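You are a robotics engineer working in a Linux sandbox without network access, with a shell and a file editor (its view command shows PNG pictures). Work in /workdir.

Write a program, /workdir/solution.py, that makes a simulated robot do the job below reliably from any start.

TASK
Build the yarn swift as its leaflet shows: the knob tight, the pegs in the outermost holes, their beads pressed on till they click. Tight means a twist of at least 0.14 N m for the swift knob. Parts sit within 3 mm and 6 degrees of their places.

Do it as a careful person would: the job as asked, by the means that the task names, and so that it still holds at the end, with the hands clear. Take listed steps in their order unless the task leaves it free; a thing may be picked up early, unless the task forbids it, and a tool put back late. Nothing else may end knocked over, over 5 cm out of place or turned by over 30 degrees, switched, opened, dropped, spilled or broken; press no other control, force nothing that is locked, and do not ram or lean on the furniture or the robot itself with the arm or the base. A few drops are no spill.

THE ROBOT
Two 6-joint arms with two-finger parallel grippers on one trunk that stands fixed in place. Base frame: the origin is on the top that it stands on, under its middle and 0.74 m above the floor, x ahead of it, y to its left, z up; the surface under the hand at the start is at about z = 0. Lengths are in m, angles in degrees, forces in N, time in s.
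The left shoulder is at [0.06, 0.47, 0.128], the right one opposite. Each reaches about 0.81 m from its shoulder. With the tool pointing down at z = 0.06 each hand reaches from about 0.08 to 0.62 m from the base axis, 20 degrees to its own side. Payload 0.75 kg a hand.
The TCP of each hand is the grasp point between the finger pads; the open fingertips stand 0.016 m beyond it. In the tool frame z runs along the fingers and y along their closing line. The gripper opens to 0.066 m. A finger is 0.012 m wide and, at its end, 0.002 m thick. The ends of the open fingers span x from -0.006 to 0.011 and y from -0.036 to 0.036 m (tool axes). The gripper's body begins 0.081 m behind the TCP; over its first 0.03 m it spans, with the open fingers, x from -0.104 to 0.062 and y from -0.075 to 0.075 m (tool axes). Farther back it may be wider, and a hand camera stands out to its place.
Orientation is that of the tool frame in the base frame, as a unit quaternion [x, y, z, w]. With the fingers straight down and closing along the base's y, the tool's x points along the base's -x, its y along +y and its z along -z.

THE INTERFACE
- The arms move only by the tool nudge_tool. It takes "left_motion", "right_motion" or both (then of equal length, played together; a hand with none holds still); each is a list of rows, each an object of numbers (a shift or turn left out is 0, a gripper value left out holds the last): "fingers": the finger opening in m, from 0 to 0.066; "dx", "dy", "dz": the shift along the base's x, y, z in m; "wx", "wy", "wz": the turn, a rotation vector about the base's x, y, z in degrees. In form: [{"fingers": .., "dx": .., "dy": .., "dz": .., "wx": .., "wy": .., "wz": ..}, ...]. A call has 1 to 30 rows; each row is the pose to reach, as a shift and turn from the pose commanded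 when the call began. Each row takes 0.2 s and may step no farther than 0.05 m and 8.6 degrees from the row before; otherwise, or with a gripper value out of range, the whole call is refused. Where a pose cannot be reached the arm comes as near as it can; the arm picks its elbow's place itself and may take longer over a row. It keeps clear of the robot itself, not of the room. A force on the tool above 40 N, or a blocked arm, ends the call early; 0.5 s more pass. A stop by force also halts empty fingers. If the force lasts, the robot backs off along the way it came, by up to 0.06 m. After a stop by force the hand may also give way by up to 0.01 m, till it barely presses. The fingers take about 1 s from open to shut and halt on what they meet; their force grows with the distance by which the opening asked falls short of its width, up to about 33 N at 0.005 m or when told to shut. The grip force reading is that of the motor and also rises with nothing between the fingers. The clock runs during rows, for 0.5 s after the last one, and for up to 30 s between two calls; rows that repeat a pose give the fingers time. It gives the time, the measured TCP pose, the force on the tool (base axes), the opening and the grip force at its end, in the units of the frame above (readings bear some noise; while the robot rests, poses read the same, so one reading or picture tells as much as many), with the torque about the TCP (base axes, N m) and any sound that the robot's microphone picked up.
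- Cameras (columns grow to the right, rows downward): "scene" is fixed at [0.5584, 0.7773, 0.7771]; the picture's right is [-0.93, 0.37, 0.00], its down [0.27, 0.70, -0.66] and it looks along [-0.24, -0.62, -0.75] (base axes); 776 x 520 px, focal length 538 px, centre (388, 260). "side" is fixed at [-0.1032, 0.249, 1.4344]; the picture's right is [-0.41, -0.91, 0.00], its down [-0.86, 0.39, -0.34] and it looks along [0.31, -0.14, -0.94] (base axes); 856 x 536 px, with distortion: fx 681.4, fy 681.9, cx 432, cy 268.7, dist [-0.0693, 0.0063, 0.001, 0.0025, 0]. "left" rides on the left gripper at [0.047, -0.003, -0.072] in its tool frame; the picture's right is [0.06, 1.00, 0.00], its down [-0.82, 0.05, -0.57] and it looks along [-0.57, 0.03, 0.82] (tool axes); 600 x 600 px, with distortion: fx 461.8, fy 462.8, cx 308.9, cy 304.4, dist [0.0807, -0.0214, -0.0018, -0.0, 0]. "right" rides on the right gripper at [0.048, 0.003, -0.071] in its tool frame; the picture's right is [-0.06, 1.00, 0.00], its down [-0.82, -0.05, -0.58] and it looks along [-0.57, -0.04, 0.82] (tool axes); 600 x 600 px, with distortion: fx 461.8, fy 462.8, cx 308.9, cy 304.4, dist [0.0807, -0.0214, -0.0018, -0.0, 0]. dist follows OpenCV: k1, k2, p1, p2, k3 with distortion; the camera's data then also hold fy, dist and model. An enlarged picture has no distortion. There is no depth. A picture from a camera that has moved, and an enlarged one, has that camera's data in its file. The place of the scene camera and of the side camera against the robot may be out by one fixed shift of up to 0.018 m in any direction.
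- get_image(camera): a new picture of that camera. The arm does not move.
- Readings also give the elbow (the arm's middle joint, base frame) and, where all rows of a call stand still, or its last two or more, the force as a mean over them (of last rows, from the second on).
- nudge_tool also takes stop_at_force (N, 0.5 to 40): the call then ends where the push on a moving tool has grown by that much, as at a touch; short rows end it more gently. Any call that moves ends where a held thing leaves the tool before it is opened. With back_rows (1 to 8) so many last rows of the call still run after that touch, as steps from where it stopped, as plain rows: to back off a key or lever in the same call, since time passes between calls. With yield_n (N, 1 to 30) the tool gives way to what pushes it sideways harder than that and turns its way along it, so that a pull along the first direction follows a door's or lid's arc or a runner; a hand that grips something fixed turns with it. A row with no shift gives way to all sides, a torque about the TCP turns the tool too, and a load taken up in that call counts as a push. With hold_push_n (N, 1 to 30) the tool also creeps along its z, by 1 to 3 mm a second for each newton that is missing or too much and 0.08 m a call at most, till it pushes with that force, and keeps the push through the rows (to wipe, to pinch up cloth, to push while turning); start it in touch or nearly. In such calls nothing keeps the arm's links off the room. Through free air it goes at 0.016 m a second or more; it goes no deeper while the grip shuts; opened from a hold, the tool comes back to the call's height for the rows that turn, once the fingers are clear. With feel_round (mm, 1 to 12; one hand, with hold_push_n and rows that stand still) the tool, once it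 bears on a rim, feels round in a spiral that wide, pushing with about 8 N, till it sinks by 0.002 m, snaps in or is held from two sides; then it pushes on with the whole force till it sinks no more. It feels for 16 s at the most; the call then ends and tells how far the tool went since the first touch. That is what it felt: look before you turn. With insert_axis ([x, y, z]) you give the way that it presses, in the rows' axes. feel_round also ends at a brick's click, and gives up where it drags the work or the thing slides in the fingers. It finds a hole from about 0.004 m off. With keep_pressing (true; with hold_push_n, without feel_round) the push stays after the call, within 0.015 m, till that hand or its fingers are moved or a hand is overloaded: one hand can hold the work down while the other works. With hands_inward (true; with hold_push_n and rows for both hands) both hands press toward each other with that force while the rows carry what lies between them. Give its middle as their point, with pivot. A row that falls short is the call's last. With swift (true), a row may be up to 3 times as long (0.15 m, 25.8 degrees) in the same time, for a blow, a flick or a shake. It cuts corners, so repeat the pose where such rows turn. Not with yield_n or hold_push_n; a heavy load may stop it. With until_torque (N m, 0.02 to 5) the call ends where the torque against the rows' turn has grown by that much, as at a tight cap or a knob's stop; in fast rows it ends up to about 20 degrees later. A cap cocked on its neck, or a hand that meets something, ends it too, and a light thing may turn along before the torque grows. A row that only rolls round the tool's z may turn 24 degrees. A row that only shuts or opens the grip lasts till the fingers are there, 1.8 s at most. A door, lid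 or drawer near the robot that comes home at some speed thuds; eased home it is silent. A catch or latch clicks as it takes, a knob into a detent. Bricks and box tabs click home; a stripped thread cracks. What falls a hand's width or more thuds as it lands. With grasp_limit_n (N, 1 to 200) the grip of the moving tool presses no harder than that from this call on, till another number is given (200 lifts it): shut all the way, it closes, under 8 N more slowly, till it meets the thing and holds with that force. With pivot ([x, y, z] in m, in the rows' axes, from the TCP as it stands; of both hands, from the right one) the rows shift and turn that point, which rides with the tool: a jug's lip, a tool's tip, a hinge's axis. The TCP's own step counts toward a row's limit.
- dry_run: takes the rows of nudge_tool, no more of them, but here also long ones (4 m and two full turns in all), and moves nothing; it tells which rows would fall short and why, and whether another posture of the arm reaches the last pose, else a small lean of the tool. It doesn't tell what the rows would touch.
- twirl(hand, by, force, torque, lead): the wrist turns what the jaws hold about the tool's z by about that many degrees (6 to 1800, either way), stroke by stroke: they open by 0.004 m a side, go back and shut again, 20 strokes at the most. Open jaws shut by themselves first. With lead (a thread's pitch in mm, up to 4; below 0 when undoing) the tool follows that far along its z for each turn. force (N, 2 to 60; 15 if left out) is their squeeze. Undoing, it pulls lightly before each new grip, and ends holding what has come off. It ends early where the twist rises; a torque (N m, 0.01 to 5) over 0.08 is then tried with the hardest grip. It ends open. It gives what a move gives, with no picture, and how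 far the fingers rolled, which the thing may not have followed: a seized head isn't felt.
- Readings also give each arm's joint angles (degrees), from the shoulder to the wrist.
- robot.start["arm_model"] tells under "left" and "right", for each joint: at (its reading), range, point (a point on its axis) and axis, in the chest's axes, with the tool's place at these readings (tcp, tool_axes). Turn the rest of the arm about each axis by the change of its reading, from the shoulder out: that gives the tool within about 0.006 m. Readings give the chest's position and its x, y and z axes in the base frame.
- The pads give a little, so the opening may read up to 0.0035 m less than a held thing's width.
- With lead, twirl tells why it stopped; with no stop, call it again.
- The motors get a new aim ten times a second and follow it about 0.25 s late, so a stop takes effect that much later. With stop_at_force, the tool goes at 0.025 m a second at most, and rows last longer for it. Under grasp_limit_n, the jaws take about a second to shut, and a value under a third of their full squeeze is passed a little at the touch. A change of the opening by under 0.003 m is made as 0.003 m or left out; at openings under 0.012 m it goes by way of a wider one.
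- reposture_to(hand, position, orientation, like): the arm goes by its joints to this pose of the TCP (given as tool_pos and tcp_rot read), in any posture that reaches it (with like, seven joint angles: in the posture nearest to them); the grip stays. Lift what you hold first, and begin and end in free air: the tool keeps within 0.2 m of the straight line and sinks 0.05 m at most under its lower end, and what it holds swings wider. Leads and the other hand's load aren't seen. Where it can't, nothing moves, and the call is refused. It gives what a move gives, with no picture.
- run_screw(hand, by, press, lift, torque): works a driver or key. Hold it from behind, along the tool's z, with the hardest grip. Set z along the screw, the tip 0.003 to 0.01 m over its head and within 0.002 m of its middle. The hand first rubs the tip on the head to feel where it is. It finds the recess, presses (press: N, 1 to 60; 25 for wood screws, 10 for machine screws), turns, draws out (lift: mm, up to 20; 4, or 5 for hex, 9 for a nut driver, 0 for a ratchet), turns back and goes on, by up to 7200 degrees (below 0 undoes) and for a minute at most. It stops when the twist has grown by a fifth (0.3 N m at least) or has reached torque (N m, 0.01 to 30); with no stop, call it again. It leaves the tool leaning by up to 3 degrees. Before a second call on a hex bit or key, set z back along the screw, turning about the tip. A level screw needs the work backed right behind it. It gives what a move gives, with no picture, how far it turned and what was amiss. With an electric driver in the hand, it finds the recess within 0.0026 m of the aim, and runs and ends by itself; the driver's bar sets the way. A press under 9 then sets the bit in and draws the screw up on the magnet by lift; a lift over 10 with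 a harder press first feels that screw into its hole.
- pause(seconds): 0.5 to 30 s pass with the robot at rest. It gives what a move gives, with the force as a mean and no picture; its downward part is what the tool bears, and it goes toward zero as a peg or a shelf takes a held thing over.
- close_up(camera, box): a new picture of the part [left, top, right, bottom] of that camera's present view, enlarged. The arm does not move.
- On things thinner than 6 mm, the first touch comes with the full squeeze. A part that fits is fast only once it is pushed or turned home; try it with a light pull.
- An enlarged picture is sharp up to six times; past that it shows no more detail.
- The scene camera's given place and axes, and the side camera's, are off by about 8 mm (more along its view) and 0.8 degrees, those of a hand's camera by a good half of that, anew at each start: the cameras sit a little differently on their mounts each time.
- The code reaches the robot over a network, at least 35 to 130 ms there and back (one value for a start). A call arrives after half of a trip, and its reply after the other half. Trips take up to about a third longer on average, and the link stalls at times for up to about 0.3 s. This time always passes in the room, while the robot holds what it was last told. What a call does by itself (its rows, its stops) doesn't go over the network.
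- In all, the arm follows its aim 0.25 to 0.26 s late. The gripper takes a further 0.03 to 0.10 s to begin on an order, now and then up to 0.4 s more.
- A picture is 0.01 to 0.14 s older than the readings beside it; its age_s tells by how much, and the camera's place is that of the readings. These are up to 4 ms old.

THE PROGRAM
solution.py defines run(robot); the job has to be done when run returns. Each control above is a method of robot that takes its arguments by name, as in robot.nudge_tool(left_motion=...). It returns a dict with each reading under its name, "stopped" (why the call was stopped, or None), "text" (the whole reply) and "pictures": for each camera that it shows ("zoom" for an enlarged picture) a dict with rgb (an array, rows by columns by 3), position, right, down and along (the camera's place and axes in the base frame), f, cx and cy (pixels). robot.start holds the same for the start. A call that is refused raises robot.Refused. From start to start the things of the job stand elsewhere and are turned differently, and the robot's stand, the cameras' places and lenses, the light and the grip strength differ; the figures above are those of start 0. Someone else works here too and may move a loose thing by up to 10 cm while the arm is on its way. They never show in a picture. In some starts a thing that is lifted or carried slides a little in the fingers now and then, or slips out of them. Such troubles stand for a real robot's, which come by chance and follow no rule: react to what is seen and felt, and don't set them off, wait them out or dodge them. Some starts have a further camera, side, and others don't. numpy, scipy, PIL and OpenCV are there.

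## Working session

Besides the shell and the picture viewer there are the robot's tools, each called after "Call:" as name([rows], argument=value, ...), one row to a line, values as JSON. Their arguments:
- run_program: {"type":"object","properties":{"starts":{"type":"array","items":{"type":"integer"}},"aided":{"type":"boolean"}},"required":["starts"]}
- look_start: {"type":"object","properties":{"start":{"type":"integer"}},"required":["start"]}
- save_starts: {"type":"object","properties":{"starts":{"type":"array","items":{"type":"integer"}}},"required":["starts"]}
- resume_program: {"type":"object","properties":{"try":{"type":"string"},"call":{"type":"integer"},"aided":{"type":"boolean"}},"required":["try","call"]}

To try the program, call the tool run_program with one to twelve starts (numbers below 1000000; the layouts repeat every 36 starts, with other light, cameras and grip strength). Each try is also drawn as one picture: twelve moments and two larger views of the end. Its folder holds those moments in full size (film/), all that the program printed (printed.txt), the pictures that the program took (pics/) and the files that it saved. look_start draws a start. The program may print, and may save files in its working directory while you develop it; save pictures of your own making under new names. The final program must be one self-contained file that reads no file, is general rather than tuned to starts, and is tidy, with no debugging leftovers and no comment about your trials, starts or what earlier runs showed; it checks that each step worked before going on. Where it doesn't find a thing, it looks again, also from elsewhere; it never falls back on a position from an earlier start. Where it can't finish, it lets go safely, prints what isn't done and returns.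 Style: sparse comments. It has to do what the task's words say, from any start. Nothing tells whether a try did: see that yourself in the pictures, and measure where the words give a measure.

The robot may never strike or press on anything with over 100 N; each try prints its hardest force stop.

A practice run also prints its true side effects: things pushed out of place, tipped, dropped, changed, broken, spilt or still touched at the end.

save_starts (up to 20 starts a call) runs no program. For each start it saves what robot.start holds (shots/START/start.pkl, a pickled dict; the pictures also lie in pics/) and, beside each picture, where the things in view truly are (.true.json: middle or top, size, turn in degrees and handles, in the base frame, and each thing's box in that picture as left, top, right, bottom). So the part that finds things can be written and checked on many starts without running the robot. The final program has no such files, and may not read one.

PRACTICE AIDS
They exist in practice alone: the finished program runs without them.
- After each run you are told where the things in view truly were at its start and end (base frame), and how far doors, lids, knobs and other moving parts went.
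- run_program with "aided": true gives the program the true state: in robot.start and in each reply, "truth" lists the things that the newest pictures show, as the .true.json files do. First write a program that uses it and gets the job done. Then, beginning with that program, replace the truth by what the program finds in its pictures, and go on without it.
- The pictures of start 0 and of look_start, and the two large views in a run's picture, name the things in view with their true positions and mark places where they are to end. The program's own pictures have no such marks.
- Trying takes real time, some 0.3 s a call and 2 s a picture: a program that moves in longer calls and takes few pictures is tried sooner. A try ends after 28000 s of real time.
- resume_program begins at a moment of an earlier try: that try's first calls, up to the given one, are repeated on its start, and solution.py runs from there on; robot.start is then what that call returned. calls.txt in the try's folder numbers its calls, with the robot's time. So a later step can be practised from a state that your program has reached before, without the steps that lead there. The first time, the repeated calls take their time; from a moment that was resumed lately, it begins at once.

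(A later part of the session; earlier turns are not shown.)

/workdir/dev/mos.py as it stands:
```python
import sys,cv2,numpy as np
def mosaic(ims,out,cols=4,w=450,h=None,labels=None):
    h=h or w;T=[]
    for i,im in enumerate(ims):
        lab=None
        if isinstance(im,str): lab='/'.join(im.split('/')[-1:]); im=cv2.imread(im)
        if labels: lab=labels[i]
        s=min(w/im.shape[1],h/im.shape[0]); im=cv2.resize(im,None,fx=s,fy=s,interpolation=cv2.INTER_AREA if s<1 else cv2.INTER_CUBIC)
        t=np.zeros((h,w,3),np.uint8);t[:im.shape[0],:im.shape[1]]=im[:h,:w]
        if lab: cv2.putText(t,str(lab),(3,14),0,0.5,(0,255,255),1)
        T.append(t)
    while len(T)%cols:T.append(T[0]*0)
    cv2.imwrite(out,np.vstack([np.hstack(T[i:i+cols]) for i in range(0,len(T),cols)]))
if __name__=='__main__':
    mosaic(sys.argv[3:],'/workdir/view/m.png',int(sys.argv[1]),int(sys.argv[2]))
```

```bash
cd /workdir; sed -n 1,400p src/f_job.py
```

```text
SPINDLE_TOP, SPINDLE_STEP, PIN = .1177, .106, .008
SWEEP, GRIP_ON_ARM, PLAY = .165, .06, 2.7
# How far above their seats some parts are let go.
LET_GO = {'column': .013, 'orange arm': .0105, 'knob': .0076}


class Job(Scene):
    # Bearing from the shoulder, distance, height and pitch of the hand for the views over the table.
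    OVERVIEWS = (10, .16, .3, 0), (68, .16, .3, 0), (86, .28, .3, -8), (55, .27, .32, -15), (22, .3, .3, -8)
    FOOT_VIEWS = (-60, -10, .3), (0, -35, .36), (60, -20, .26), (110, 10, .3), (0, 5, .26)

    def __init__(self, robot):
        self.link = Link(robot)
        super().__init__([Arm(self.link, 'right'), Arm(self.link, 'left')])
        self.foot, self.pegs, self.beads, self.clicked = None, {}, {}, set()

    def find(self, kind, parts=None):
        return [part for part in (self.loose if parts is None else parts) if part.kind == kind]

    def cross(self):
        return [part for part in self.swift if part.is_bar or part.kind in ('peg', 'bead')]

    def look(self, arm):
        other = self.other(arm)
        p, R = other.pose()
        screens = [np.array(np.meshgrid(*zip(*box))).reshape(3, -1).T @ R.T + p for box in zip(*hand_boxes(other.gap()))]
        arm.carry()
        return View(arm, self.link.call('get_image', camera=arm.name)['pictures'][arm.name], screens)

    def look_at(self, arm, X, *wishes):
        self.travel(arm, self.viewpoint(arm, X, *wishes), OPEN)
        return self.look(arm)

    def overviews(self, arm):
        views = []
        for angle, distance, height, pitch in self.OVERVIEWS:
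            p = arm.shoulder * FLAT + distance * heading(angle * arm.side) + height * UP
            self.travel(arm, arm.solve(p, tool_axes(angle * arm.side, pitch)), OPEN)
            views.append(self.look(arm))
        return views

    def survey(self):
        """Calibrates both arms on the foot, then maps the table and finds the parts."""
        views, sightings, waiting = [], [], []
        for arm in self.arms:
            views += self.overviews(arm)
            sightings += [(view, spot_foot(view)) for view in views[-len(self.OVERVIEWS):]]
            waiting.append(arm)
            while waiting and any(foot for _, foot in sightings):
                arm = waiting.pop()
                for wishes in self.FOOT_VIEWS:
                    middle = np.median([foot.p for _, foot in sightings if foot], axis=0) * FLAT
                    views.append(self.look_at(arm, middle, *wishes))
                    sightings.append((views[-1], spot_foot(views[-1])))
        if waiting:
            raise Failed('the foot was not found')
        self.foot = calibrate_roughly(self.arms, [(view, foot) for view, foot in sightings if foot])
        calibrate(self.arms, views, [self.foot], (5, 3, 2))
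        self.table = Table(views)
        self.swift, self.loose = [self.foot], detect(views, KIT, self.table, [self.foot])
        calibrate(self.arms, views, self.swift + self.loose, (4, 3, 2, 2))
        self.fixed = np.vstack([self.POLE, self.table.balls(self.swift + self.loose)])
        for arm in self.arms:
            arm.table_colour = np.median([view.table for view in views if view.arm is arm], axis=0)

    def confirm(self, view, part):
        """Whether the view shows the part about where it was; updates its place."""
        others, guesses = [other for other in self.loose + self.swift if other is not part], [copy(part)]
        if part.kind == 'peg' and not part.fallen():
            scores = [fit([view], guesses, [.002, .002, 0, 0, 0, 0], others, reaches=(9, 6, 4, 3, 2)) - .2]
        else:
            relocate([view], guesses, .009, others)
            if part.kind == 'peg':
                guesses.append(end_for_end(guesses[0]))
            scores = [merit([view], guess, others) - .03 * k for k, guess in enumerate(guesses)]
        best = guesses[np.argmax(scores)]
        trace('confirm', best, score=max(scores), both=np.array(scores) / 1000)
        if max(scores) >= .3:
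            part.p, part.R = best.p, best.R
        return max(scores) >= .3

    def lookouts(self, X):
        arms = [arm for arm in self.arms if arm is not self.helper and arm.load is None]
        return sorted(arms, key=lambda arm: abs(norm((arm.shoulder - X) * FLAT) - .3))

    def search(self, part):
        """Finds a part that is not where it was, standing or fallen, looking from farther and farther off."""
        spot, arms = part.middle() * FLAT, self.lookouts(part.p)
        known, views = [other for other in self.loose + self.swift if other is not part], []
        for aside in 0, 60, -60, None, None:
            if aside is None:
                views += self.overviews(arms.pop(0)) if arms else []
            else:
                views.append(self.look_at(arms[0], spot, aside, 0, .36))
            for found in detect(views, {part.kind: 1}, self.table, known, True):
                trace('found', found, score=found.score)
                if found.score > .4 and len(views) > part.lost:
                    if found.kind == 'peg' and found.fallen():
                        found = max(found, end_for_end(found), key=lambda guess: merit(views, guess, known))
                    part.p, part.R, part.shape, part.lost = found.p, found.R, found.shape, False
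                    return
        raise Failed(f'the {part.kind} was not found')

    def examine(self, part):
        """Looks all round a bead or the knob for its bore, to learn which way up it lies."""
        arm, spot = self.lookouts(part.p)[0], part.middle()
        views = [self.look_at(arm, spot, aside, -20, .18) for aside in (-110, 0, 110)]
        bore = find_bore(views, part, [other for other in self.loose + self.swift if other is not part])
        part.unsure = bore is None and part.kind == 'bead' and not part.fallen()
        if bore is not None:
            part.lay(spot, bearing(-bore), round(tilt_of(align(UP, -bore))) if abs(bore[2]) < .999 else 180)
        elif part.unsure:
            # A quarter turn brings the bore into sight.
            part.lay(spot, bearing(spot - arm.shoulder) + 90, 90)

    def pick(self, part, make_plan):
        """Takes a part from the table; one that has fallen over is stood up first, apart from a peg."""
        for _ in range(7):
            if part.unsure:
                self.examine(part)
            arm = self.grab(part, lambda: self.plan_turn(part, self.lookouts(part.p)) if part.fallen() else make_plan())
            mountable = part.kind == 'peg' and arm.load_axes[2, 2] < -.5 and arm in self.builders(part, self.foot.p)
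            if mountable or not part.fallen():
                return arm
            arm.rise(.03)
            self.put_down(arm)
        raise Failed(f'the {part.kind} does not stand up')

    def grab(self, part, make_plan):
        """Grips a part as planned, and plans anew whenever it turns out to lie elsewhere."""
        for _ in range(5):
            plan, planned = make_plan(), copy(part)
            if not plan:
                raise Failed(f'the {part.kind} is out of reach')
            arm = plan.arm
            self.travel(arm, arm.solve(plan.p + hover(plan.R) * UP, plan.R), opening_for(part))
            if not self.confirm(self.look(arm), part):
                self.search(part)
            elif norm(part.p - planned.p) < .005:
                break
        else:
            raise Failed(f'the {part.kind} keeps moving')
        R = part.R @ planned.R.T @ plan.R
        pads = plan.offset + plan.R.T @ planned.R[:, 2] * part.hold.height
        X = part.world(UP * part.hold.height)
        arm.move(X + .004 * UP - R @ pads, R)
        arm.settle(pads, X, .001)
        trace('over', part, arm=arm, miss=arm.point(pads) - X, plan=plan)
        if norm(arm.point(pads) - X) > .006:
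            raise Failed(f'the hand does not get down to the {part.kind}')
        if not -.006 < arm.grip(0) - part.hold.width < .002:
            raise Failed(f'the {part.kind} was not gripped')
        arm.take(part)
        if part is not self.foot:
            self.check_load(self.look(arm))
        return arm

    def check_load(self, view):
        """Measures how the load lies in the fingers now."""
        arm, part = view.arm, view.arm.load
        if not arm.holds():
            raise Failed(f'the {part.kind} has slipped out')
        met = fit_load(view, part)
        arm.take(part)
        trace('load', part, arm=arm, met=met)
        if met < .7 * part.shape.plain:
            raise Failed(f'the {part.kind} is not seen in the fingers')

    def release(self, arm, rise):
        part = arm.load
        arm.grip(min(part.hold.width + .014, OPEN))
        arm.load = None
        arm.rise(rise)

    def upright(self, arm, axis=UP):
        """Tool axes, near the present ones, that set the load along an axis."""
        R = arm.pose()[1]
        return align(R @ arm.load_axes[:, 2], axis) @ R

    def put_down(self, arm, *spots):
        """Sets the load on the table, as upright as the hand can turn it."""
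        part, leaning = arm.load, tilt_of(tool_axes(0) @ arm.load_axes)
        tilts = {'bead': [0, *range(30, 181, 15)], 'peg': [90]}.get(part.kind, [0, 90, 180])
        choices = ((self.resting(arm, spot, tilt), spot, tilt) for tilt in tilts if abs(tilt - leaning) < 56
                   for spot in chain(spots, self.spots_for(part, self.foot.p, [arm])))
        placing, spot, tilt = next((choice for choice in choices if choice[0].cost < 8), (NOWHERE, None, None))
        if placing is NOWHERE:
            raise Failed(f'no room to put the {part.kind} down')
        self.travel(arm, arm.solve(placing.p + .03 * UP, placing.R))
        self.check_load(self.look(arm))
        goal = copy(part).lay(spot, bearing(part.R[:, 2]), tilt)
        R = self.upright(arm, goal.R[:, 2])
        X = spot + UP * max(goal.middle()[2], tips_below(arm.middle(), R) + .001)
        arm.move(X + .003 * UP - R @ arm.middle(), R)
        arm.settle(arm.middle(), X - .001 * UP, .003)
        arm.carry()
        trace('put', part, arm=arm, tilt=tilt, cost=placing.cost, miss=part.middle() - X, pitch=180 - tilt_of(R))
        part.lay(part.middle(), bearing(part.R[:, 2 if tilt else 0]), tilt)
        part.unsure |= part.kind == 'bead' and tilt > 0
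        self.release(arm, hover(R))
        if not self.confirm(self.look(arm), part):
            self.search(part)

    def choose_site(self):
        """Where the foot should stand: in reach of both hands, with room for the cross to turn."""
        start, sites = self.foot.p, self.foot.p + grid(.26, .01)
        small = [part for part in self.loose if not part.is_bar and part.kind != 'peg']
        first_peg = min(self.find('peg'), key=lambda peg: norm(peg.p - start * FLAT), default=None)
        balls = self.obstacles(without=[first_peg, *small, *self.swift])
        balls = balls[norm(balls[:, :2] - start[:2]) < .5]
        low, high = balls[balls[:, 2] < .03], balls[abs(balls[:, 2] - .1) < .025 + balls[:, 3]]

        def way(X):
            return segment_distance(X * FLAT, start, sites[:, None])

        sliding = (way(low[:, :3]) - low[:, 3]).min(1) - .065
        turning = (cdist(sites[:, :2], high[:, :2]) - high[:, 3]).min(1) - SWEEP
        reach = {arm: norm((sites - arm.shoulder) * FLAT) for arm in self.arms}
        bars = np.mean([part.p for part in self.loose if part.is_bar], axis=0)
        helper = min(self.arms, key=lambda arm: norm(arm.shoulder - bars))
        cost = (2 * norm(sites - start) + .3 * (norm(sites - start) > 0)
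                + 1000 * np.maximum(min(sliding[len(sites) // 2], .012) - sliding, 0)
                + 300 * np.maximum(.014 - turning, 0) + 15 * np.maximum(.04 - turning, 0)
                + 200 * np.maximum(reach[helper] - .535, 0) + 200 * np.maximum(reach[self.other(helper)] - .61, 0)
                + 10 * np.maximum(np.maximum(*reach.values()) - .52, 0) + .5 * (np.maximum(*reach.values()) > .54)
                + .3 * (way(np.array([part.p for part in small])) < .095).sum(1))
        return sites[cost.argmin()]

    def builders(self, part, site):
        """The arms that may mount a part; pegs and beads need the other one to steady the cross."""
        near = [arm for arm in self.arms if norm((arm.shoulder - site) * FLAT) < .552]
        return near if part.kind == 'knob' else self.arms if part.kind in SEATS else [self.other(arm) for arm in near]

    def plan_mount(self, part, site, balls):
        if part.kind not in SEATS:
            return self.plan(part, balls, None, self.builders(part, site))
        return self.plan(part, balls, site + SPINDLE_TOP * UP, self.builders(part, site),
                         (0, .022, SEATS[part.kind] - SPINDLE_TOP), [0] if part.kind == 'knob' else PITCHES)

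    def handy(self, part, site, stand_in=None):
        """Whether a part is out of the foot's way and can be taken when its turn comes."""
        if norm(site - self.foot.p) > .005 and segment_distance(part.p, self.foot.p, site) < .075 + part.shape.radius:
            return False
        levels = {'column': [], 'ring': [], 'bead': np.arange(.09, .19, .016)}.get(part.kind, [.09])
        if len(levels) and norm(part.p - site) < SWEEP:
            return False
        if part.fallen():
            return False
        gone = [other for other in self.loose if list(KIT).index(other.kind) < list(KIT).index(part.kind)]
        balls = np.vstack([self.obstacles(without=[part, stand_in, *gone, *self.swift]), Part('foot', site).balls(),
                           *[ball_ring(site + z * UP, SWEEP - .005, .012) for z in levels]])
        plan = self.plan_mount(part, site, balls)
        return plan is not None and plan.cost < (4 if stand_in else 9)

    def free_spots(self, part, site):
        """Bare places on the table, off the foot's way, with the roomy ones near the part first."""
        cells = self.table.cells[::4, ::4].reshape(-1, 3)
        cells = cells[self.table.at(self.table.room, cells) > .07]
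        balls = self.obstacles(without=[part])
        balls = balls[balls[:, 2] < .1]
        room = (cdist(cells[:, :2], balls[:, :2]) - balls[:, 3]).min(1)
        reach = np.min([abs(norm((cells - arm.shoulder) * FLAT) - .35) for arm in self.builders(part, site)], axis=0)
        cost = norm(cells - part.p) + 3 * np.maximum(reach - .12, 0) + 6 * np.maximum(.07 + .06 * part.fallen() - room, 0)
        free = (room > .04) & (segment_distance(cells, self.foot.p, site) > .11)
        return cells[free][np.argsort(cost[free])]

    def spots_for(self, part, site, arms):
        """Handy spots to which one of these arms can bring a part, then those where the other hand can take over."""
        def within(arms, spot):
            return any(norm((spot - arm.shoulder) * FLAT) < (.55 if part.kind == 'knob' else .66) for arm in arms)

        def can_bring(spot):
            return arms[0].load is part or part.fallen() or self.plan(part, balls, spot, arms)

        balls, taker = self.obstacles(without=[part]), [self.other(arms[0])]
        spots = [spot for spot in self.free_spots(part, site) if within(arms, spot)]
        outer = [spot for spot in spots if norm(spot - site) > SWEEP + .06 and within(self.builders(part, site), spot)]
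        for spot in outer[:40]:
            if self.handy(Part(part.kind, spot, rot_z(bearing(part.R[:, 0]))), site, part) and can_bring(spot):
                yield spot
        for spot in [spot for spot in spots if len(arms) == 1 and within(taker, spot)][:40]:
            if can_bring(spot) and self.plan(Part(part.kind, spot), balls, None, taker):
                yield spot

    def clear_away(self, part, site):
        def plan(target, arms):
            return self.plan(part, self.obstacles(without=[part]), target, arms)

        reaching = [arm for arm in self.arms if part.fallen() or plan(None, [arm])]
        spot = next(self.spots_for(part, site, reaching), None) if reaching else None
        if spot is None:
            raise Failed(f'the {part.kind} cannot be cleared away')
        trace('away', part, spot=spot)
        arm = self.pick(part, lambda: plan(spot, self.arms))
        arm.rise(.02)
        self.put_down(arm, spot)

    def slide_foot(self, site):
        foot, was = self.foot, self.foot.p.copy()
        arm = self.pick(foot, lambda: self.plan(foot, self.obstacles(without=[foot]), site, rises=(0, .04, .09)))
        if norm(foot.p - was) < .01:
            p, R = arm.pose()
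            for _ in range(3):
                miss = (site - arm.point(arm.offset)) * FLAT
                if norm(miss) > .004:
                    p = p + miss
                    arm.move(p, R, .008)
            arm.relax()
            arm.carry()
            foot.p, foot.R = foot.p * FLAT, np.eye(3)
        self.release(arm, .095)
        if not self.confirm(self.look_at(arm, foot.p), foot):
            self.search(foot)

    def make_room(self):
        """Clears the place where the swift is to stand, and slides the foot there."""
        site = self.choose_site()
        for _ in range(14):
            trace('site', self.foot, site=site)
            movable = [part for part in self.loose if not part.is_bar and part.kind != 'peg']
            awkward = next((part for part in movable if not self.handy(part, site)), None)
            if awkward:
                self.clear_away(awkward, site)
            elif norm(site - self.foot.p) > .005:
                self.slide_foot(site)
                site = self.choose_site()
                site = site if norm(site - self.foot.p) > .015 else self.foot.p
            else:
                return

    def hub(self):
        return self.foot.p + (SEATS['teal arm'] + Bar.height / 2) * UP

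    def cross_yaw(self):
        return bearing(self.find('teal arm', self.swift)[0].R[:, 0])

    def spin(self, parts, angle):
        for part in parts:
            part.shift(self.hub(), np.r_[0, 0, 0, 0, 0, angle])

    def track(self, view, shift=0, swing=0):
        """Updates where the swift stands and how its cross is turned and tipped; tells how well it fits."""
        cross, others = self.cross(), self.loose + self.swift
        post = [part for part in self.swift if part not in cross]
        if shift:
            relocate([view], post, shift, others)
        met = fit([view], post, [.0015, .0015, 0, 0, 0, 0], others)
        if cross:
            bars, was = [part for part in cross if part.is_bar], copy(cross[0])
            back = self.hub() - was.world(Bar.height / 2 * UP)
            for bar in bars:
                bar.p = bar.p + back
            angles, scores = np.arange(-swing, swing + .1, 1.5), []
            for angle in angles:
                self.spin(bars, angle)
                scores.append(sum(view.match(bar, np.zeros((1, 3)))[0] for bar in bars) - abs(angle) / 1000)
                self.spin(bars, -angle)
            self.spin(bars, angles[np.argmax(scores)])
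            met = fit([view], bars, [.0005, .0005, .0004, 1.5, 1.5, 2], others, self.hub(), reaches=(12, 8, 5, 3, 2))
            excess = unit(np.cross(bars[0].R[:, 2], UP)) * max(tilt_of(bars[0].R) - PLAY - .5, 0)
            for bar in bars:
                bar.shift(self.hub(), np.r_[0, 0, 0, excess])
            for part in cross[len(bars):]:
                part.p, part.R = bars[0].world(was.local(part.p)), bars[0].R @ was.R.T @ part.R
        trace('track', self.foot, met=met, cross=cross)
        return met

    def sight(self, arm, needed=.5):
        """Measures the load and the swift in one picture."""
        view = self.look(arm)
        self.check_load(view)
        if self.track(view, 0, 3) < needed and self.track(view, .012, 12) < needed:
            raise Failed('the swift is not where it was')
        return view

    def aim(self, arm, place, depth):
        """Brings the load just over the mouth that lies depth above its place; returns that mouth and the tool axes."""
        X, R = place.world(depth * UP), self.upright(arm, place.R[:, 2])
        if place.kind == 'orange arm':
            R = rot_z(wrap(bearing(place.R[:, 0]) - bearing(R @ arm.load_axes[:, 0]), 180)) @ R
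        arm.move(X + .006 * UP - R @ arm.offset, R, .007)
        arm.settle(arm.offset, X + .004 * UP, .0006, .002)
        trace('aim', arm.load, arm=arm, miss=arm.point(arm.offset) - X, X=X)
        return X, R

    def insert(self, arm, seat, depth, short, tries):
        """Feels the load into a mouth that lies depth above its seat, then slides it to that short of the seat."""
        load = arm.load
        for _ in range(4):
            self.sight(arm)
            if load.kind != 'peg' and (arm.slid() > .012 or tilt_of(load.R) > 14):
                break
            X, R = self.aim(arm, seat(), depth)
            entered = arm.rub(arm.offset, X, tries)
            trace('in' if entered else 'out', load, arm=arm, miss=arm.point(arm.offset) - X, x=R[:2, 0] / 100)
            if entered:
                self.lower(arm, seat().world(short * UP), R, tries)
                self.sight(arm, .25)
                miss = seat().local(load.p) - short * UP
```

```bash
cd /workdir; sed -n 401,800p src/f_job.py; cat dev/dbg.py dev/build.py
```

```text
                trace('down', load, miss=miss)
                if max(norm(miss[:2]), miss[2]) < .0035:
                    return seat()
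            arm.move(X + .026 * UP - R @ arm.offset, R, .007)
        raise Failed(f'the {load.kind} would not go on')

    def perch(self, arm, end):
        """Lets a bead down over its pin, without the rubbing that would roll it in the fingers."""
        bead, tip = arm.load, self.tip(end, self.sight(arm))
        depth = arm.offset[2]
        # The picture is least sure along the tool's x.
        for aside in 0, .001, -.001, 0, .0005, -.0005:
            if arm.slid() > .012 or bead.unsure:
                break
            X, R = self.aim(arm, tip.moved(aside * arm.pose()[1][:, 0]), PIN)
            entered = arm.peck(arm.offset, X)
            trace('in' if entered else 'out', bead, arm=arm, miss=arm.point(arm.offset) - X, x=R[:2, 0] / 100)
            if entered:
                self.lower(arm, tip.world(.002 * UP), R, 0)
                self.check_load(self.look(arm))
                trace('down', bead, miss=tip.local(bead.p))
                if tip.local(bead.p)[2] < .005 and abs(arm.offset[2] - depth) < .0013:
                    return tip
            arm.move(X + .026 * UP - R @ arm.offset, R, .007)
            tip = self.tip(end, self.sight(arm))
            bead.unsure = abs(arm.offset[2] - depth) > .0013
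        bead.unsure |= bead.tries > 1
        raise Failed('the bead would not go on')

    def lower(self, arm, X, R, tries):
        """Slides the engaged load down to X, working it free where it catches."""
        caught = 0
        while arm.point(arm.offset)[2] > X[2] + .0025 and caught < tries // 2:
            P = arm.point(arm.offset)
            z = max(X[2] - .003, P[2] - (.035 if P[2] < SPINDLE_STEP - .004 else .016))
            arm.move(X * FLAT + z * UP - R @ arm.offset, R, .008)
            P = arm.point(arm.offset)
            trace('lower', arm.load, arm=arm, miss=P - X)
            if P[2] < max(z + .005, X[2] + .0025):
                continue
            caught += 1
            arm.relax()
            if arm.load.kind == 'orange arm' and caught % 2 == 0:
                arm.press(.006)
                for angle in 3, -6, 9, -6:
                    arm.roll(angle, 2)
            else:
                arm.rub(arm.offset, X * FLAT + P[2] * UP, 4)

    def shows(self, view, part):
        """Whether the view shows a part of the swift in its place; a bead may lean aside with its peg."""
        guess, others = copy(part), [other for other in self.loose + self.swift if other is not part]
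        lean, is_bead = 1.5 * (part.kind == 'peg'), part.kind == 'bead'
        if is_bead:
            relocate([view], [guess], .008, others, .001)
        met = fit([view], [guess], [.001, .001, .001, lean, lean, part.is_bar], others, reaches=(10, 7, 4, 2.5, 2))
        trace('seated', guess, met=met, d=guess.p - part.p)
        if met < part.shape.plain or abs(guess.p - part.p)[2] > (.007 if is_bead else .0035):
            return False
        if is_bead:
            part.p = guess.p + (guess.p - view.p) * (part.p - guess.p)[2] / (guess.p - view.p)[2]
        return True

    def leave(self, arm, place, rise):
        """Lets go of the load, and counts it as mounted if it is then seen in its place."""
        part = arm.load
        arm.relax()
        self.release(arm, rise)
        part.p, part.R = place.p, place.R
        self.loose.remove(part)
        self.swift.append(part)
        view = self.look(arm)
        self.track(view, .006, 6)
        if not self.shows(view, part):
            self.unmount(part)
            raise Failed(f'the {part.kind} is not in its place')

    def unmount(self, part):
        self.swift.remove(part)
        self.loose.append(part)
        self.beads = {end: bead for end, bead in self.beads.items() if bead is not part}
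        part.lost = True

    def bar_yaws(self, bar):
        """Directions in which to lay a bar on the spindle."""
        if bar.kind == 'orange arm':
            return self.cross_yaw() + np.array([90, 270])
        high, second = self.obstacles(without=self.swift), self.find('orange arm')[0].balls()
        high = high[abs(high[:, 2] - .09) < .01 + high[:, 3]]

        def room(balls, yaw):
            half = SWEEP * heading(yaw)
            return max((segment_distance(balls[:, :3] * FLAT, self.foot.p - half, self.foot.p + half) - balls[:, 3]).min() - .014, .001)

        best = min(range(0, 180, 5), key=lambda yaw: 1 / min(room(high, yaw), room(high, yaw + 90)) + 1 / room(second, yaw))
        return best + np.array([0, 180])

    def stack(self, kind):
        """Puts a part over the spindle."""
        part = self.find(kind)[0]
        arm = self.pick(part, lambda: self.plan_mount(part, self.foot.p, self.obstacles(without=[part])))
        arm.rise(.02)
        R = self.upright(arm)
        turns = self.bar_yaws(part) - bearing(R @ arm.load_axes[:, 0]) if part.is_bar else ANY_TURN
        yaw = 0

        def seat():
            return Part(kind, self.foot.p + SEATS[kind] * UP, rot_z(self.cross_yaw() + 90 if kind == 'orange arm' else yaw))

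        placing = self.placing(arm, self.foot.p + SPINDLE_TOP * UP, arm.offset, R, opening_for(part), self.obstacles(arm, self.swift),
                               turns, (0, .022, SEATS[kind] - SPINDLE_TOP), -160 * (kind == 'knob'))
        if placing is NOWHERE:
            raise Failed(f'no room to mount the {kind}')
        self.travel(arm, arm.solve(placing.p + .022 * UP, placing.R))
        yaw = bearing(placing.R @ arm.load_axes[:, 0])
        depth = SPINDLE_TOP - SEATS[kind] - Bar.height / 2 * (kind == 'orange arm')
        place = self.insert(arm, seat, depth, LET_GO.get(kind, 0), 8)
        if kind == 'knob':
            self.start_thread(arm)
            place.p = place.p + .006 * UP
        self.leave(arm, place, max(.135 - arm.pose()[0][2], 0) + .025)

    def start_thread(self, arm):
        """Gives the knob its first turn, and tries it with a light pull."""
        arm.press(.004)
        if arm.roll(162 - arm.command[5], 14, until_torque=.12):
            raise Failed('the knob is cocked')
        arm.relax()
        height = arm.pose()[0][2]
        arm.press(-.007)
        trace('pull', arm.load, arm=arm, rose=arm.pose()[0] - height * UP)
        if arm.pose()[0][2] > height + .0035:
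            raise Failed('the knob has not taken the thread')

    def screw(self):
        """Turns the knob home, stroke by stroke."""
        knob = self.find('knob', self.swift)[0]
        arm = min(self.arms, key=lambda arm: norm(arm.pose()[0] - knob.p) if norm(arm.pose()[0] - knob.p) < .1
                  else norm(arm.shoulder - knob.p))
        offset, idle = UP * (knob.hold.height + knob.hold.bite), []
        q = arm.solve(knob.p + offset + .02 * UP, tool_axes(bearing(knob.p - arm.shoulder)))
        self.travel(arm, np.r_[q[:5], -160], .05)
        for _ in range(12):
            view = self.look(arm)
            if self.track(view, .009, 6) < .5:
                raise Failed('the swift is not where it was')
            met = fit([view], [knob], [0, 0, .001, 0, 0, 0])
            trace('knob', knob, met=met, arm=arm)
            R = align(arm.pose()[1][:, 2], -UP) @ arm.pose()[1]
            arm.move(knob.p + offset, R)
            arm.settle(offset, knob.p, .0006, .002)
            if abs(arm.grip(0) - knob.hold.width) > .005:
                raise Failed('the knob was not gripped')
            stopped = arm.roll(162 - arm.command[5], 14, until_torque=.12)
            trace('stroke', knob, arm=arm, stopped=stopped)
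            if stopped:
                break
            idle.append(arm.read('wrist_torque')[2])
            knob.p = knob.p - .001 * UP
            arm.grip(.05)
            arm.roll(-160 - arm.command[5])
        else:
            raise Failed('the knob does not get tight')
        twist = 0
        for _ in range(6):
            if twist < .2:
                arm.roll(2, 1)
                twist = arm.read('wrist_torque')[2] - np.median(idle or [.15])
                trace('tight', knob, arm=arm)
        arm.relax()
        arm.grip(.05)
        arm.rise(.04)
        knob.p = self.foot.p + SEATS['knob'] * UP
        view = self.look(arm)
        self.track(view, .012, 12)
        if twist < .2 or not self.shows(view, knob):
            raise Failed('the knob is not tight')

    def straddle(self, angle):
        """The pose of a hand over the arm of the cross that points that way."""
        return self.hub() + GRIP_ON_ARM * heading(angle) + .012 * UP, tool_axes(angle + 180)

    def steady(self, helper, ends):
        """Turns one of these ends of the cross to the other hand and holds it there; returns that end."""
        wanted = bearing(self.other(helper).shoulder - helper.shoulder)
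        self.track(self.look_at(helper, self.hub(), 0, -10, .26), .009, 45)
        while True:
            def remaining(end):
                return ((wanted - self.cross_yaw() - 90 * end) * helper.side + 35) % 360 - 35

            end = min(ends, key=remaining)
            later = max(int((remaining(end) - 10) // 90), 0)
            grasped = 90 * (end + 2 + later * helper.side)
            p, R = self.straddle(self.cross_yaw() + grasped)
            self.travel(helper, helper.solve(p + .04 * UP, R), .044)
            self.track(self.look(helper), 0, 6)
            start = self.cross_yaw() + grasped
            angle = wrap(wanted + 180 - start)
            helper.move(*self.straddle(start))
            arc = [helper.solve(*self.straddle(a)) for a in start + np.linspace(0, angle, 20)]
            helper.follow([[helper.joints(), *arc]], .008)
            self.spin(self.cross(), angle)
            if not later:
                break
            helper.rise(.04)
        self.helper = helper
        if abs(helper.grip(0) - Bar.width) > .004:
            raise Failed('the cross was not gripped')
        # Lifting this arm takes up the play, so that the far end does not give way.
        tipped = self.find('teal arm', self.swift)[0].R[:, 2] @ heading(wanted)
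        height = helper.pose()[0][2] + (GRIP_ON_ARM + .028) * (np.radians(PLAY) - tipped)
        for lift in np.arange(.003, .0091, .0015):
            if helper.pose()[0][2] < height - .0005:
                helper.press(-lift, 2)
        helper.relax()
        trace('lifted', arm=helper, short=height * UP - helper.pose()[0] * UP, tipped=np.degrees(tipped))
        self.track(self.look(helper), 0, 6)
        return end

    def let_go_of_cross(self):
        helper = self.helper
        try:
            self.park(self.other(helper))
        finally:
            self.helper = None
            helper.relax()
            helper.grip(.044)
            helper.rise(.045)

    def hole(self, end):
        bar = self.find('orange arm' if end % 2 else 'teal arm', self.swift)[0]
        outward = np.sign(bar.R[:, 0] @ heading(self.cross_yaw() + 90 * end))
        return Part('peg', bar.world(np.array([outward * Bar.HOLES[-1], 0, .0048])), bar.R)

    def tip(self, end, view=None):
        """The place of a bead on that peg, which leans as the view shows."""
        peg = copy(self.pegs[end])
        if view:
            others = [part for part in self.loose + self.swift if part is not self.pegs[end]]
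            met = fit([view], [peg], [.0004, .0004, .0006, 1.5, 1.5, 0], others, reaches=(14, 10, 7, 4, 2.5, 2))
            trace('peg', peg, met=met)
        return Part('bead', peg.world((peg.shape.height - PIN) * UP), peg.R)

    def bring_over(self, arm, place, depth):
        rim = [part for part in self.swift if part.is_bar or norm((part.p - place.p) * FLAT) < .02]
        placing = self.placing(arm, place.world(depth * UP), arm.offset, self.upright(arm, place.R[:, 2]), opening_for(place),
                               self.obstacles(arm, rim), rises=(0, .028, -depth))
        if placing is NOWHERE:
            raise Failed(f'no room to mount the {place.kind}')
        self.travel(arm, arm.solve(placing.p + .028 * UP, placing.R))

    def fetch(self, kind):
        """Takes the nearest part of a kind that can be taken, and waits with it out of the way."""
        def plan(part):
            return self.plan_mount(part, self.foot.p, self.obstacles(without=[part]))

        for arm in self.arms:
            if arm.load:
                self.park(arm)
                return arm, arm.load
        parts = sorted(self.find(kind), key=lambda part: (part.tries, norm(part.p - self.foot.p)))
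        part = next((part for part in parts if plan(part)), parts[0])
        part.tries += 1
        arm = self.pick(part, lambda: plan(part))
        arm.rise(.025, .008)
        self.park(arm)
        return arm, part

    def set_peg(self):
        arm, peg = self.fetch('peg')
        end = self.steady(self.other(arm), set(range(4)) - set(self.pegs))
        self.bring_over(arm, self.hole(end), .011)
        self.leave(arm, self.insert(arm, lambda: self.hole(end), .011, 0, 3), .06)
        self.pegs[end] = peg
        self.let_go_of_cross()

    def set_bead(self):
        waiting = set(self.beads) - self.clicked
        if waiting:
            arm = self.builders(self.beads[min(waiting)], self.foot.p)[0]
            end = self.steady(self.other(arm), waiting)
        else:
            arm, bead = self.fetch('bead')
            end = self.steady(self.other(arm), set(self.pegs) - set(self.beads))
            self.bring_over(arm, self.tip(end), PIN)
            self.link.sounds = ''
            self.leave(arm, self.perch(arm, end), .03)
            self.beads[end] = bead
        self.click(arm, end)
        self.let_go_of_cross()

    def click(self, arm, end):
        """Presses a bead home with the fingertips, while the other hand weighs on the cross."""
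        bead, tips = self.beads[end], np.array([.002, 0, .016 + Bead.height])
        R = align(arm.pose()[1][:, 2], -UP) @ arm.pose()[1]
        if norm(arm.pose()[0] - bead.p) > .08:
            R = self.placing(arm, bead.p, tips, R, OPEN, self.obstacles(arm, [bead])).R
            self.travel(arm, arm.solve(bead.p + .012 * UP - R @ tips, R))
            self.track(self.look(arm), .006, 6)
        arm.move(bead.p + .006 * UP - R @ tips, R, fingers=.008)
        arm.settle(tips, bead.p + .005 * UP, .001, .002)
        self.helper.press(.004)
        for depth in np.arange(.009, .034, .004):
            if 'snap' in self.link.sounds or arm.point(tips)[2] < bead.p[2] - .016:
                break
            arm.press(depth)
            trace('press', bead, arm=arm, miss=arm.point(tips) - bead.p, heard=self.link.sounds.strip(), Fh=self.helper.read('wrist_force'))
        arm.move(bead.p + .012 * UP - R @ tips, R, .007)
        self.helper.relax()
        arm.grip(.04)
        view = self.look(arm)
        self.track(view, .006, 6)
        bead.p = self.tip(end).p
        if not self.shows(view, bead):
            self.unmount(bead)
            raise Failed('the bead has come off')
        if 'snap' not in self.link.sounds:
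            raise Failed('the bead did not click')
        self.clicked.add(end)

    def recover(self):
        """Brings the hands clear, finds the swift and what was lost, and sets down what is held, apart from a peg."""
        for arm in sorted(self.arms, key=lambda arm: arm is self.helper):
            p = arm.pose()[0]
            arm.carry()
            arm.relax()
            if arm is self.helper:
                self.let_go_of_cross()
                continue
            if arm.load in self.swift or not arm.holds():
                if arm.load in self.loose:
                    arm.load.lost = True
                arm.load = None
                arm.grip(min(arm.gap() + .014, OPEN))
            over_spindle = norm((p - self.foot.p) * FLAT) < .04
            arm.rise(max(.17 * over_spindle - p[2], .04 * (p[2] < .22)))
        self.find_swift()
        for arm in self.arms:
            if arm.load:
                self.check_load(self.look(arm))
                if arm.load.kind != 'peg':
                    self.put_down(arm)
        for part in [part for part in self.loose if part.lost]:
            part.unsure = part.kind in ('bead', 'knob')
            self.search(part)

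    def find_swift(self):
        arm = min(self.arms, key=lambda arm: (arm.load is not None, norm(arm.shoulder - self.foot.p)))
        if self.other(arm).load:
            self.park(self.other(arm))
        if self.track(self.look_at(arm, self.hub(), 0, -10, .3), .02, 90) < .5:
            was = self.foot.p
            self.search(self.foot)
            for part in self.swift[1:]:
                part.p = part.p + self.foot.p - was
            self.track(self.look_at(arm, self.hub(), 0, -10, .3), .009, 90)

    def attempt(self, step, *arguments):
        for tries in range(6):
            try:
                if tries:
                    self.recover()
                return step(*arguments)
            except Failed as failure:
                trace('FAILED ' + str(failure)[:150])
                reason = failure
        raise reason

    def build(self):
        self.survey()
        self.attempt(self.make_room)
        for kind in SEATS:
            self.attempt(self.stack, kind)
        for step in [self.screw] + [self.set_peg] * 4 + [self.set_bead] * 4:
            self.attempt(step)
        for arm in self.arms:
            self.park(arm)


def run(robot):
    Job(robot).build()


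# ---------------- debug tail ----------------
import pickle, time, traceback, sys
np.set_printoptions(precision=4, suppress=True, linewidth=200)
LOG, TR = [], []
KIND={'swift foot':'foot','turned column':'column','bearing ring':'ring','brass collar':'collar','teal swift arm':'teal arm','orange swift arm':'orange arm','swift peg':'peg','swift knob':'knob','peg bead':'bead'}
def _strip(r):
    d = {k: v for k, v in r.items() if k not in ('pictures', 'text')}
    d['pictures'] = {c: {k: v for k, v in p.items() if k != 'rgb'} for c, p in r.get('pictures', {}).items()}
    return d
JOB = [None]
_init = Job.__init__
def _i(s, r):
    _init(s, r); JOB[0] = s
Job.__init__ = _i
def _state(j):
    a = lambda x: None if x is None else np.array(x)
    P = j.swift + j.loose; ix = lambda p: P.index(p) if p in P else None
    return dict(parts=[(p.kind, a(p.p), a(p.R)) for p in P], nswift=len(j.swift), pegs={k: ix(v) for k, v in j.pegs.items()}, beads={k: ix(v) for k, v in j.beads.items()},
                helper=j.helper and j.helper.name, arms={m.name: (a(m.errors), a(m.command), ix(m.load), a(m.offset), a(m.load_axes), a(m.table_colour), m.mount) for m in j.arms})
class Spy:
    def __init__(s, robot):
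        s.r = robot; s.start = robot.start; s.Refused = robot.Refused; s.truth = robot.start.get('truth'); s.n = 0; s.clock = 0
        LOG.append(('start', {}, _strip(robot.start), ''))
    def __getattr__(s, name):
        def f(**kw):
            fr = sys._getframe(1); st = []
            while fr and len(st) < 12:
                st.append(fr.f_code.co_name); fr = fr.f_back
            r = getattr(s.r, name)(**kw); s.n += 1; s.clock = r.get('clock', s.clock)
            if 'truth' in r: s.truth = r['truth']
            d = _strip(r); d['n'] = s.n; d['stack'] = st
            if d['pictures'] and JOB[0]: d['state'] = _state(JOB[0])
            if r.get('stopped') or r.get('heard'): TR.append('%d %s %s %s' % (s.n, st[2:6], r.get('heard') or '', (r.get('stopped') or '')[:100]))
            LOG.append((name, kw, d, '')); return r
        return f
def _f(v):
    if isinstance(v, np.ndarray): return str((v * 1000).round(1).tolist()).replace(' ', '')
    if isinstance(v, float): return '%.2f' % v
    return str(v)[:60]
def trace(what, part=None, **k):
    o = ['%d %.0fs %s' % (SPY.n, SPY.clock, what)]
    if part is not None:
        o.append('%s %s' % (part.kind, _f(part.p)))
        T = [t for t in SPY.truth or [] if KIND.get(t['name']) == part.kind]
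        if T and what in ('confirm', 'gripped', 'load', 'seated', 'found', 'knob', 'track', 'peg'):
            c = part.world(UP * (part.shape.height / 2)); t = min(T, key=lambda t: norm(t['centre'] - c))
            o.append('err%s tilt%d/%.1f' % (_f(c - t['centre']), t['tilt'], tilt_of(part.R)))
    a = k.pop('arm', None)
    if a:
        o.append('%s g%.1f F%s' % (a.name[0], a.read('finger_gap') * 1000, str(a.read('wrist_force')).replace(' ', '')))
        if what in ('stroke', 'tight'): o.append('T%.2f q6 %.1f %s' % (a.read('wrist_torque')[2], a.joints()[5], _f(a.pose()[0])))
        if what in ('gripped', 'load'): o.append('off' + _f(a.offset))
    if 'plan' in k: p = k.pop('plan'); o.append('cost%.1f pitch%.0f' % (p.cost, 180 - tilt_of(p.R)))
    if 'cross' in k:
        c = k.pop('cross')
        if c:
            t = [t for t in SPY.truth or [] if KIND.get(t['name']) == 'teal arm']
            o.append('yaw%.1f tilt%.1f' % (bearing(c[0].R[:, 0]), tilt_of(c[0].R)) + (' (%d,%d)' % (t[0]['yaw'], t[0]['tilt']) if t else ''))
    if 'view' in k:
        v, j = k.pop('view'), k.pop('job'); c = copy(part); oth = [p for p in j.loose + j.swift if p is not part]
        m = fit([v], [c], [.0005, .0005, .002, 0, 0, 0], oth); o.append('met%.2f d%s match%.2f' % (m, _f(c.p - part.p), v.match(c, np.zeros((1, 3)), oth)[0]))
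    TR.append(' '.join(o + ['%s=%s' % (n, _f(v)) for n, v in k.items()]))
_run = run
def run(robot):
    global SPY
    SPY = Spy(robot); t = time.process_time()
    try: _run(SPY)
    except Exception:
        e = traceback.format_exc(); TR.append(e); print(' '.join(l.split()[-1] for l in e.split('\n') if ', line' in l), e.strip().split('\n')[-1][:200])
    finally:
        j = JOB[0]; pickle.dump(LOG, open('log.pkl', 'wb')); open('trace.txt', 'w').write('\n'.join(TR) + '\n')
        if j and j.table: pickle.dump((j.table.__dict__, j.fixed, _state(j)), open('end.pkl', 'wb'))
        print('cpu %.0f s, %d calls, %d mounted' % (time.process_time() - t, SPY.n, len(j.swift) if j else 0), [' '.join(l.split()[:1] + l.split()[3:])[:48] for l in TR if 'FAILED' in l][:8])
import glob,sys,re
s=''.join(open(f).read().rstrip('\n')+'\n\n' for f in sorted(glob.glob('/workdir/src/*.py'))).rstrip('\n')+'\n'
s=re.sub(r'\n\n+(?=(class|def|@lru_cache|[A-Z_]+ = ))',lambda m:m.group(0) if m.group(0).count('\n')<=3 else '\n\n\n',s)
if 'final' in sys.argv: s=''.join(l for l in s.splitlines(True) if not l.strip().startswith('trace('))
else: s+=open('/workdir/dev/dbg.py').read()+''.join(open(f).read() for f in sys.argv[1:])
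open('/workdir/solution.py','w').write(s);compile(s,'s','exec');print(len(s.splitlines()),'lines')
```

```bash
cd /workdir; cat dev/rs.py dev/ed.py; ls dev; ls runs | tail -12; cat runs/039*/trace.txt | tail -5
```

```text
from off import *
import off
off.trace=lambda *a,**k:None
def R_(name): return sorted(glob.glob('/workdir/runs/%s_start%s'%tuple(name.split(':'))))[0]
_L={}
def log(run):
    if run not in _L: _L[run]=readlog(run)
    return _L[run]
def setstate(J,st):
    P=[Part(*p) for p in st['parts']];J.swift,J.loose=P[:st['nswift']],P[st['nswift']:];J.foot=P[0] if P else None
    J.pegs={k:P[i] for k,i in st['pegs'].items()};J.beads={k:P[i] for k,i in st['beads'].items()}
    for a in J.arms:
        a.errors,a.command,l,a.offset,a.load_axes,a.table_colour,a.mount=st['arms'][a.name];a.load=None if l is None else P[l]
        if st['helper']==a.name:J.helper=a
def restore(run,n):
    """Job at the picture of call n (or the last one before it), and that view."""
    L=log(run)
    class Rb: start=L[0][2]
    J=Job(Rb);e=[l for l in L[1:n+1] if l[2]['pictures']][-1];d=e[2]
    J.link.readings=[l[2] for l in L[:d['n']+1] if 'left_tool_pos' in l[2]][-1];setstate(J,d['state'])
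    if os.path.exists(run+'/end.pkl'):
        t,J.fixed,_=pickle.load(open(run+'/end.pkl','rb'));J.table=Table.__new__(Table);J.table.__dict__=t
    J.link.call=lambda name,**k:{'pictures':{k['camera']:picture(d)}}
    v=J.look([a for a in J.arms if a.name==e[1]['camera']][0]);v.truth=d.get('truth');v.n=d['n'];return J,v
if __name__=='__main__':
    ims=[];lab=[];size=450;raw=False
    for a in sys.argv[1:]:
        if ':' in a: run=R_(a)
        elif a=='raw': raw=True
        elif a[0]=='s': size=int(a[1:])
        else:
            J,v=restore(run,int(a));ims.append(v.rgb[:,:,::-1] if raw else draw(v,J.swift+J.loose));lab.append('%s %d %s'%(run[-11:],v.n,v.arm.name))
    mosaic(ims,'/workdir/view/m.png',min(len(ims),1800//size),size,size,lab)
A,B,C,D,E,F=['/workdir/src/'+n for n in ('a_arm.py','b_shapes.py','c_view.py','d_find.py','e_plan.py','f_job.py')]
def sub(f,a,b,n=1):
    s=open(f).read();assert s.count(a)>=1,(f,a);open(f,'w').write(s.replace(a,b,n))
def method(f,name,text,indent='    '):
    """replace (or with empty text delete) a whole def"""
    import re
    s=open(f).read();m=re.search(r'^%sdef %s\(.*?(?=^%s(def |@|class )|^\S|\Z)'%(indent,name,indent),s,re.S|re.M) if indent else re.search(r'^def %s\(.*?\n(?=^\S|\Z)'%name,s,re.S|re.M)
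    assert m,name
    tail=m.group(0)[len(m.group(0).rstrip('\n')):]
    open(f,'w').write(s[:m.start()]+(text.strip('\n')+tail if text else '')+s[m.end():])
a1.py
a2.py
a3.py
base0.py
bt.py
bt2.py
build.py
c1.py
c2.py
c3.py
c4.py
colours.pkl
core0.py
dbg.py
e1.py
e10.py
e11.py
e12.py
e13.py
e14.py
e15.py
e2.py
e3.py
e4.py
e5.py
e6.py
e6lib.py
e7.py
e8.py
e9.py
ed.py
f1.py
f2.py
f3.py
g1.py
g2.py
h1.py
h2.py
h3.py
h4.py
j1.py
k1.py
kin.py
layouts.py
lg.py
lg2.py
lg3.py
m1.py
mk.py
mos.py
off.py
p1.py
pg.py
pg2.py
plotlay.py
rs.py
s1.py
t1.py
t2.py
t3.py
t4.py
t5.py
t6.py
tags.py
v1.py
v2.py
v3.py
v4.py
v5.py
v6.py
v7.py
vis0.py
x1.py
x2.py
035_start9
036_start0
037_start0
038_start0
038_start13
038_start20
038_start21
038_start24
038_start25
038_start26
038_start5
039_start26cat: 'runs/039*/trace.txt': No such file or directory
```

```bash
cd /workdir; cat dev/off.py | head -60; cat dev/f2.py; cp -r src /tmp/src_040pre
```

```text
import sys,glob,pickle,time,os
sys.path.insert(0,'/workdir/dev')
for f in sorted(glob.glob('/workdir/src/*.py')): exec(compile(open(f).read(),f,'exec'))
from mos import mosaic
np.set_printoptions(precision=4,suppress=True,linewidth=200)
KIND={'swift foot':'foot','turned column':'column','bearing ring':'ring','brass collar':'collar','teal swift arm':'teal arm','orange swift arm':'orange arm','swift peg':'peg','swift knob':'knob','peg bead':'bead'}
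def true_parts(T): return [Part(KIND[t['name']],[*t['centre'][:2],t['foot_top_z'][0]],rot_z(t['yaw'])) for t in T if t['name'] in KIND]
def readlog(run):
    LOG=pickle.load(open(run+'/log.pkl','rb'));fs=sorted((f for f in glob.glob(run+'/pics/*.png') if not f.split('/')[-1].startswith('000_')),key=lambda f:int(f.split('/')[-1].split('_')[0]))
    L=[l for l in LOG[1:] if l[2]['pictures']];fs=fs[len(fs)-len(L):]
    for l,f in zip(L,fs): l[2]['file']=f
    return LOG
def picture(d):
    pic=dict(list(d['pictures'].values())[0]);pic['rgb']=cv2.imread(d['file'])[:,:,::-1].copy();return pic
def views(run):
    LOG=readlog(run)
    class Rb: start=LOG[0][2]
    link=Link(Rb);arms={n:Arm(link,n) for n in('left','right')};V=[];T={}
    for name,kw,d,tag in LOG[1:]:
        if 'left_tool_pos' in d: link.readings=d
        if d['pictures']:
            v=View(arms[kw['camera']],picture(d));v.tag=tag;v.n=d['n'];v.truth=d.get('truth');V.append(v)
            for t in d.get('truth',[]): T.setdefault((t['name'],tuple(t['centre'])),t)
    return list(arms.values()),V,list(T.values())
def draw(v,parts,mask=True):
    im=v.rgb[:,:,::-1].copy()
    if mask: cv2.drawContours(im,cv2.findContours(np.uint8(v.free),cv2.RETR_LIST,cv2.CHAIN_APPROX_NONE)[0],-1,(255,0,255),1)
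    for o in parts:
        for q in v.project(v.outline(o,parts,5)[0]): cv2.circle(im,(int(q[0]*16),int(q[1]*16)),10,(0,0,255),-1,cv2.LINE_AA,4)
    return im
from rs import *
import rs,off
def tr(what,part=None,**k): print('   ',what,{a:(np.round(b*1000,2) if isinstance(b,np.ndarray) else round(float(b),2)) for a,b in k.items()})
off.trace=tr
ims=[];lab=[]
run=R_('035:5');L=log(run)
for l in L[1:]:
    d=l[2]
    if d['pictures'] and d['n']>594:
        for t in d.get('truth') or []:
            if KIND.get(t['name']) in('bead',) and t['centre'][2]<.016 and t['tilt']>30:
                J,v=restore(run,d['n'])
                p=Part(KIND[t['name']],[t['centre'][0]+.003,t['centre'][1]+.002,0])
                if not v.sees(p.middle()[None])[0] or norm(p.p-v.p)>.33: continue
                oth=[o for o in J.loose+J.swift if norm(o.p-p.p)>.015]
                relocate([v],[p],.009,oth);m=merit([v],p,oth)
                if m<.2 or len(ims)>31: continue
                print(v.n,p.kind,'tilt',t['tilt'],t['yaw'],'merit %.2f dist %.2f'%(m,norm(p.p-v.p)),unit(v.p-p.p),end='')
                b=find_bore([v],p,oth)
                u=v.project(p.middle()).astype(int);im=np.pad(v.rgb[:,:,::-1],((60,60),(60,60),(0,0)))[u[1]:u[1]+120,u[0]:u[0]+120]
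                ims.append(im);lab.append('%d t%d'%(v.n,t['tilt']))
mosaic(ims[:32],'/workdir/view/m.png',8,200,200,lab[:32])
```

```bash
cd /workdir; grep -n "orange" runs/038_start25/trace.txt | head -30 | cut -c1-170
```

```text
74:175 249s confirm orange arm [478.2,242.6,0.0] err[13.2,-6.4,0.0] tilt0/0.0 score=0.74 both=[0.7]
75:177 252s over orange arm [478.2,242.6,0.0] l g49.7 F[-3.8,2.5,1.6] cost0.4 pitch0 miss=[-0.1,0.3,0.4]
76:179 253s load orange arm [476.9,244.0,0.9] err[11.9,-5.9,0.9] tilt0/0.8 l g27.6 F[-3.9,3.4,3.4] off[3.4,0.7,21.5] met=0.87
80:192 270s found orange arm [480.0,300.7,0.0] err[11.0,-6.3,0.0] tilt180/0.0 score=0.69
81:194 273s found orange arm [479.9,300.8,0.0] err[10.9,-6.2,0.0] tilt180/0.0 score=0.61
82:196 277s confirm orange arm [481.6,301.2,0.0] err[12.6,-5.8,0.0] tilt180/0.0 score=0.52 both=[0.5]
83:199 281s over orange arm [481.6,301.2,0.0] l g49.9 F[-2.6,1.7,-0.6] cost0.3 pitch0 miss=[0.6,0.6,-0.6]
84:201 282s load orange arm [482.0,301.9,0.9] err[12.9,-6.0,0.9] tilt180/0.5 l g27.6 F[4.2,-1.7,0.8] off[2.3,0.4,20.5] met=0.69
88:214 299s found orange arm [463.8,269.7,0.0] err[10.8,-5.3,0.0] tilt180/0.0 score=0.65
89:216 302s found orange arm [463.4,269.5,0.0] err[10.4,-5.5,0.0] tilt180/0.0 score=0.59
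90:218 306s confirm orange arm [465.9,269.0,0.0] err[12.9,-6.0,0.0] tilt180/0.0 score=0.62 both=[0.6]
91:220 309s over orange arm [465.9,269.0,0.0] l g49.9 F[-3.0,1.8,2.4] cost0.3 pitch0 miss=[0.2,-0.2,0.3]
92:222 310s load orange arm [465.5,270.0,0.8] err[12.5,-6.0,0.8] tilt180/0.5 l g27.6 F[1.9,-1.2,5.1] off[3.5,0.8,21.4] met=0.74
93:225 316s load orange arm [223.1,24.2,137.6] err[7.1,-3.7,0.6] tilt180/0.2 l g27.6 F[1.4,-3.0,4.0] off[2.7,-0.1,21.3] met=0.77
95:226 318s aim orange arm [223.1,24.2,137.6] l g27.6 F[1.4,-1.5,3.0] miss=[-0.3,0.4,4.7] X=[223.6,23.3,109.7]
96:227 320s in orange arm [223.1,24.2,137.6] l g27.6 F[-1.0,4.9,3.8] miss=[-0.3,0.7,-2.6] x=[4.3,9.0]
97:228 321s lower orange arm [223.1,24.2,137.6] l g27.6 F[3.8,-7.9,7.8] miss=[-0.6,0.0,-0.9]
98:229 321s load orange arm [223.2,23.2,91.3] err[7.3,-3.6,0.3] tilt179/1.5 l g27.6 F[3.8,-7.9,7.8] off[2.7,0.1,20.6] met=0.78
100:229 321s down orange arm [223.2,23.2,91.3] miss=[0.1,0.7,-0.2]
102:233 324s seated orange arm [223.1,24.5,81.7] err[7.2,-3.1,-7.3] tilt180/2.9 met=0.52 d=[-0.1,1.3,0.7]
```

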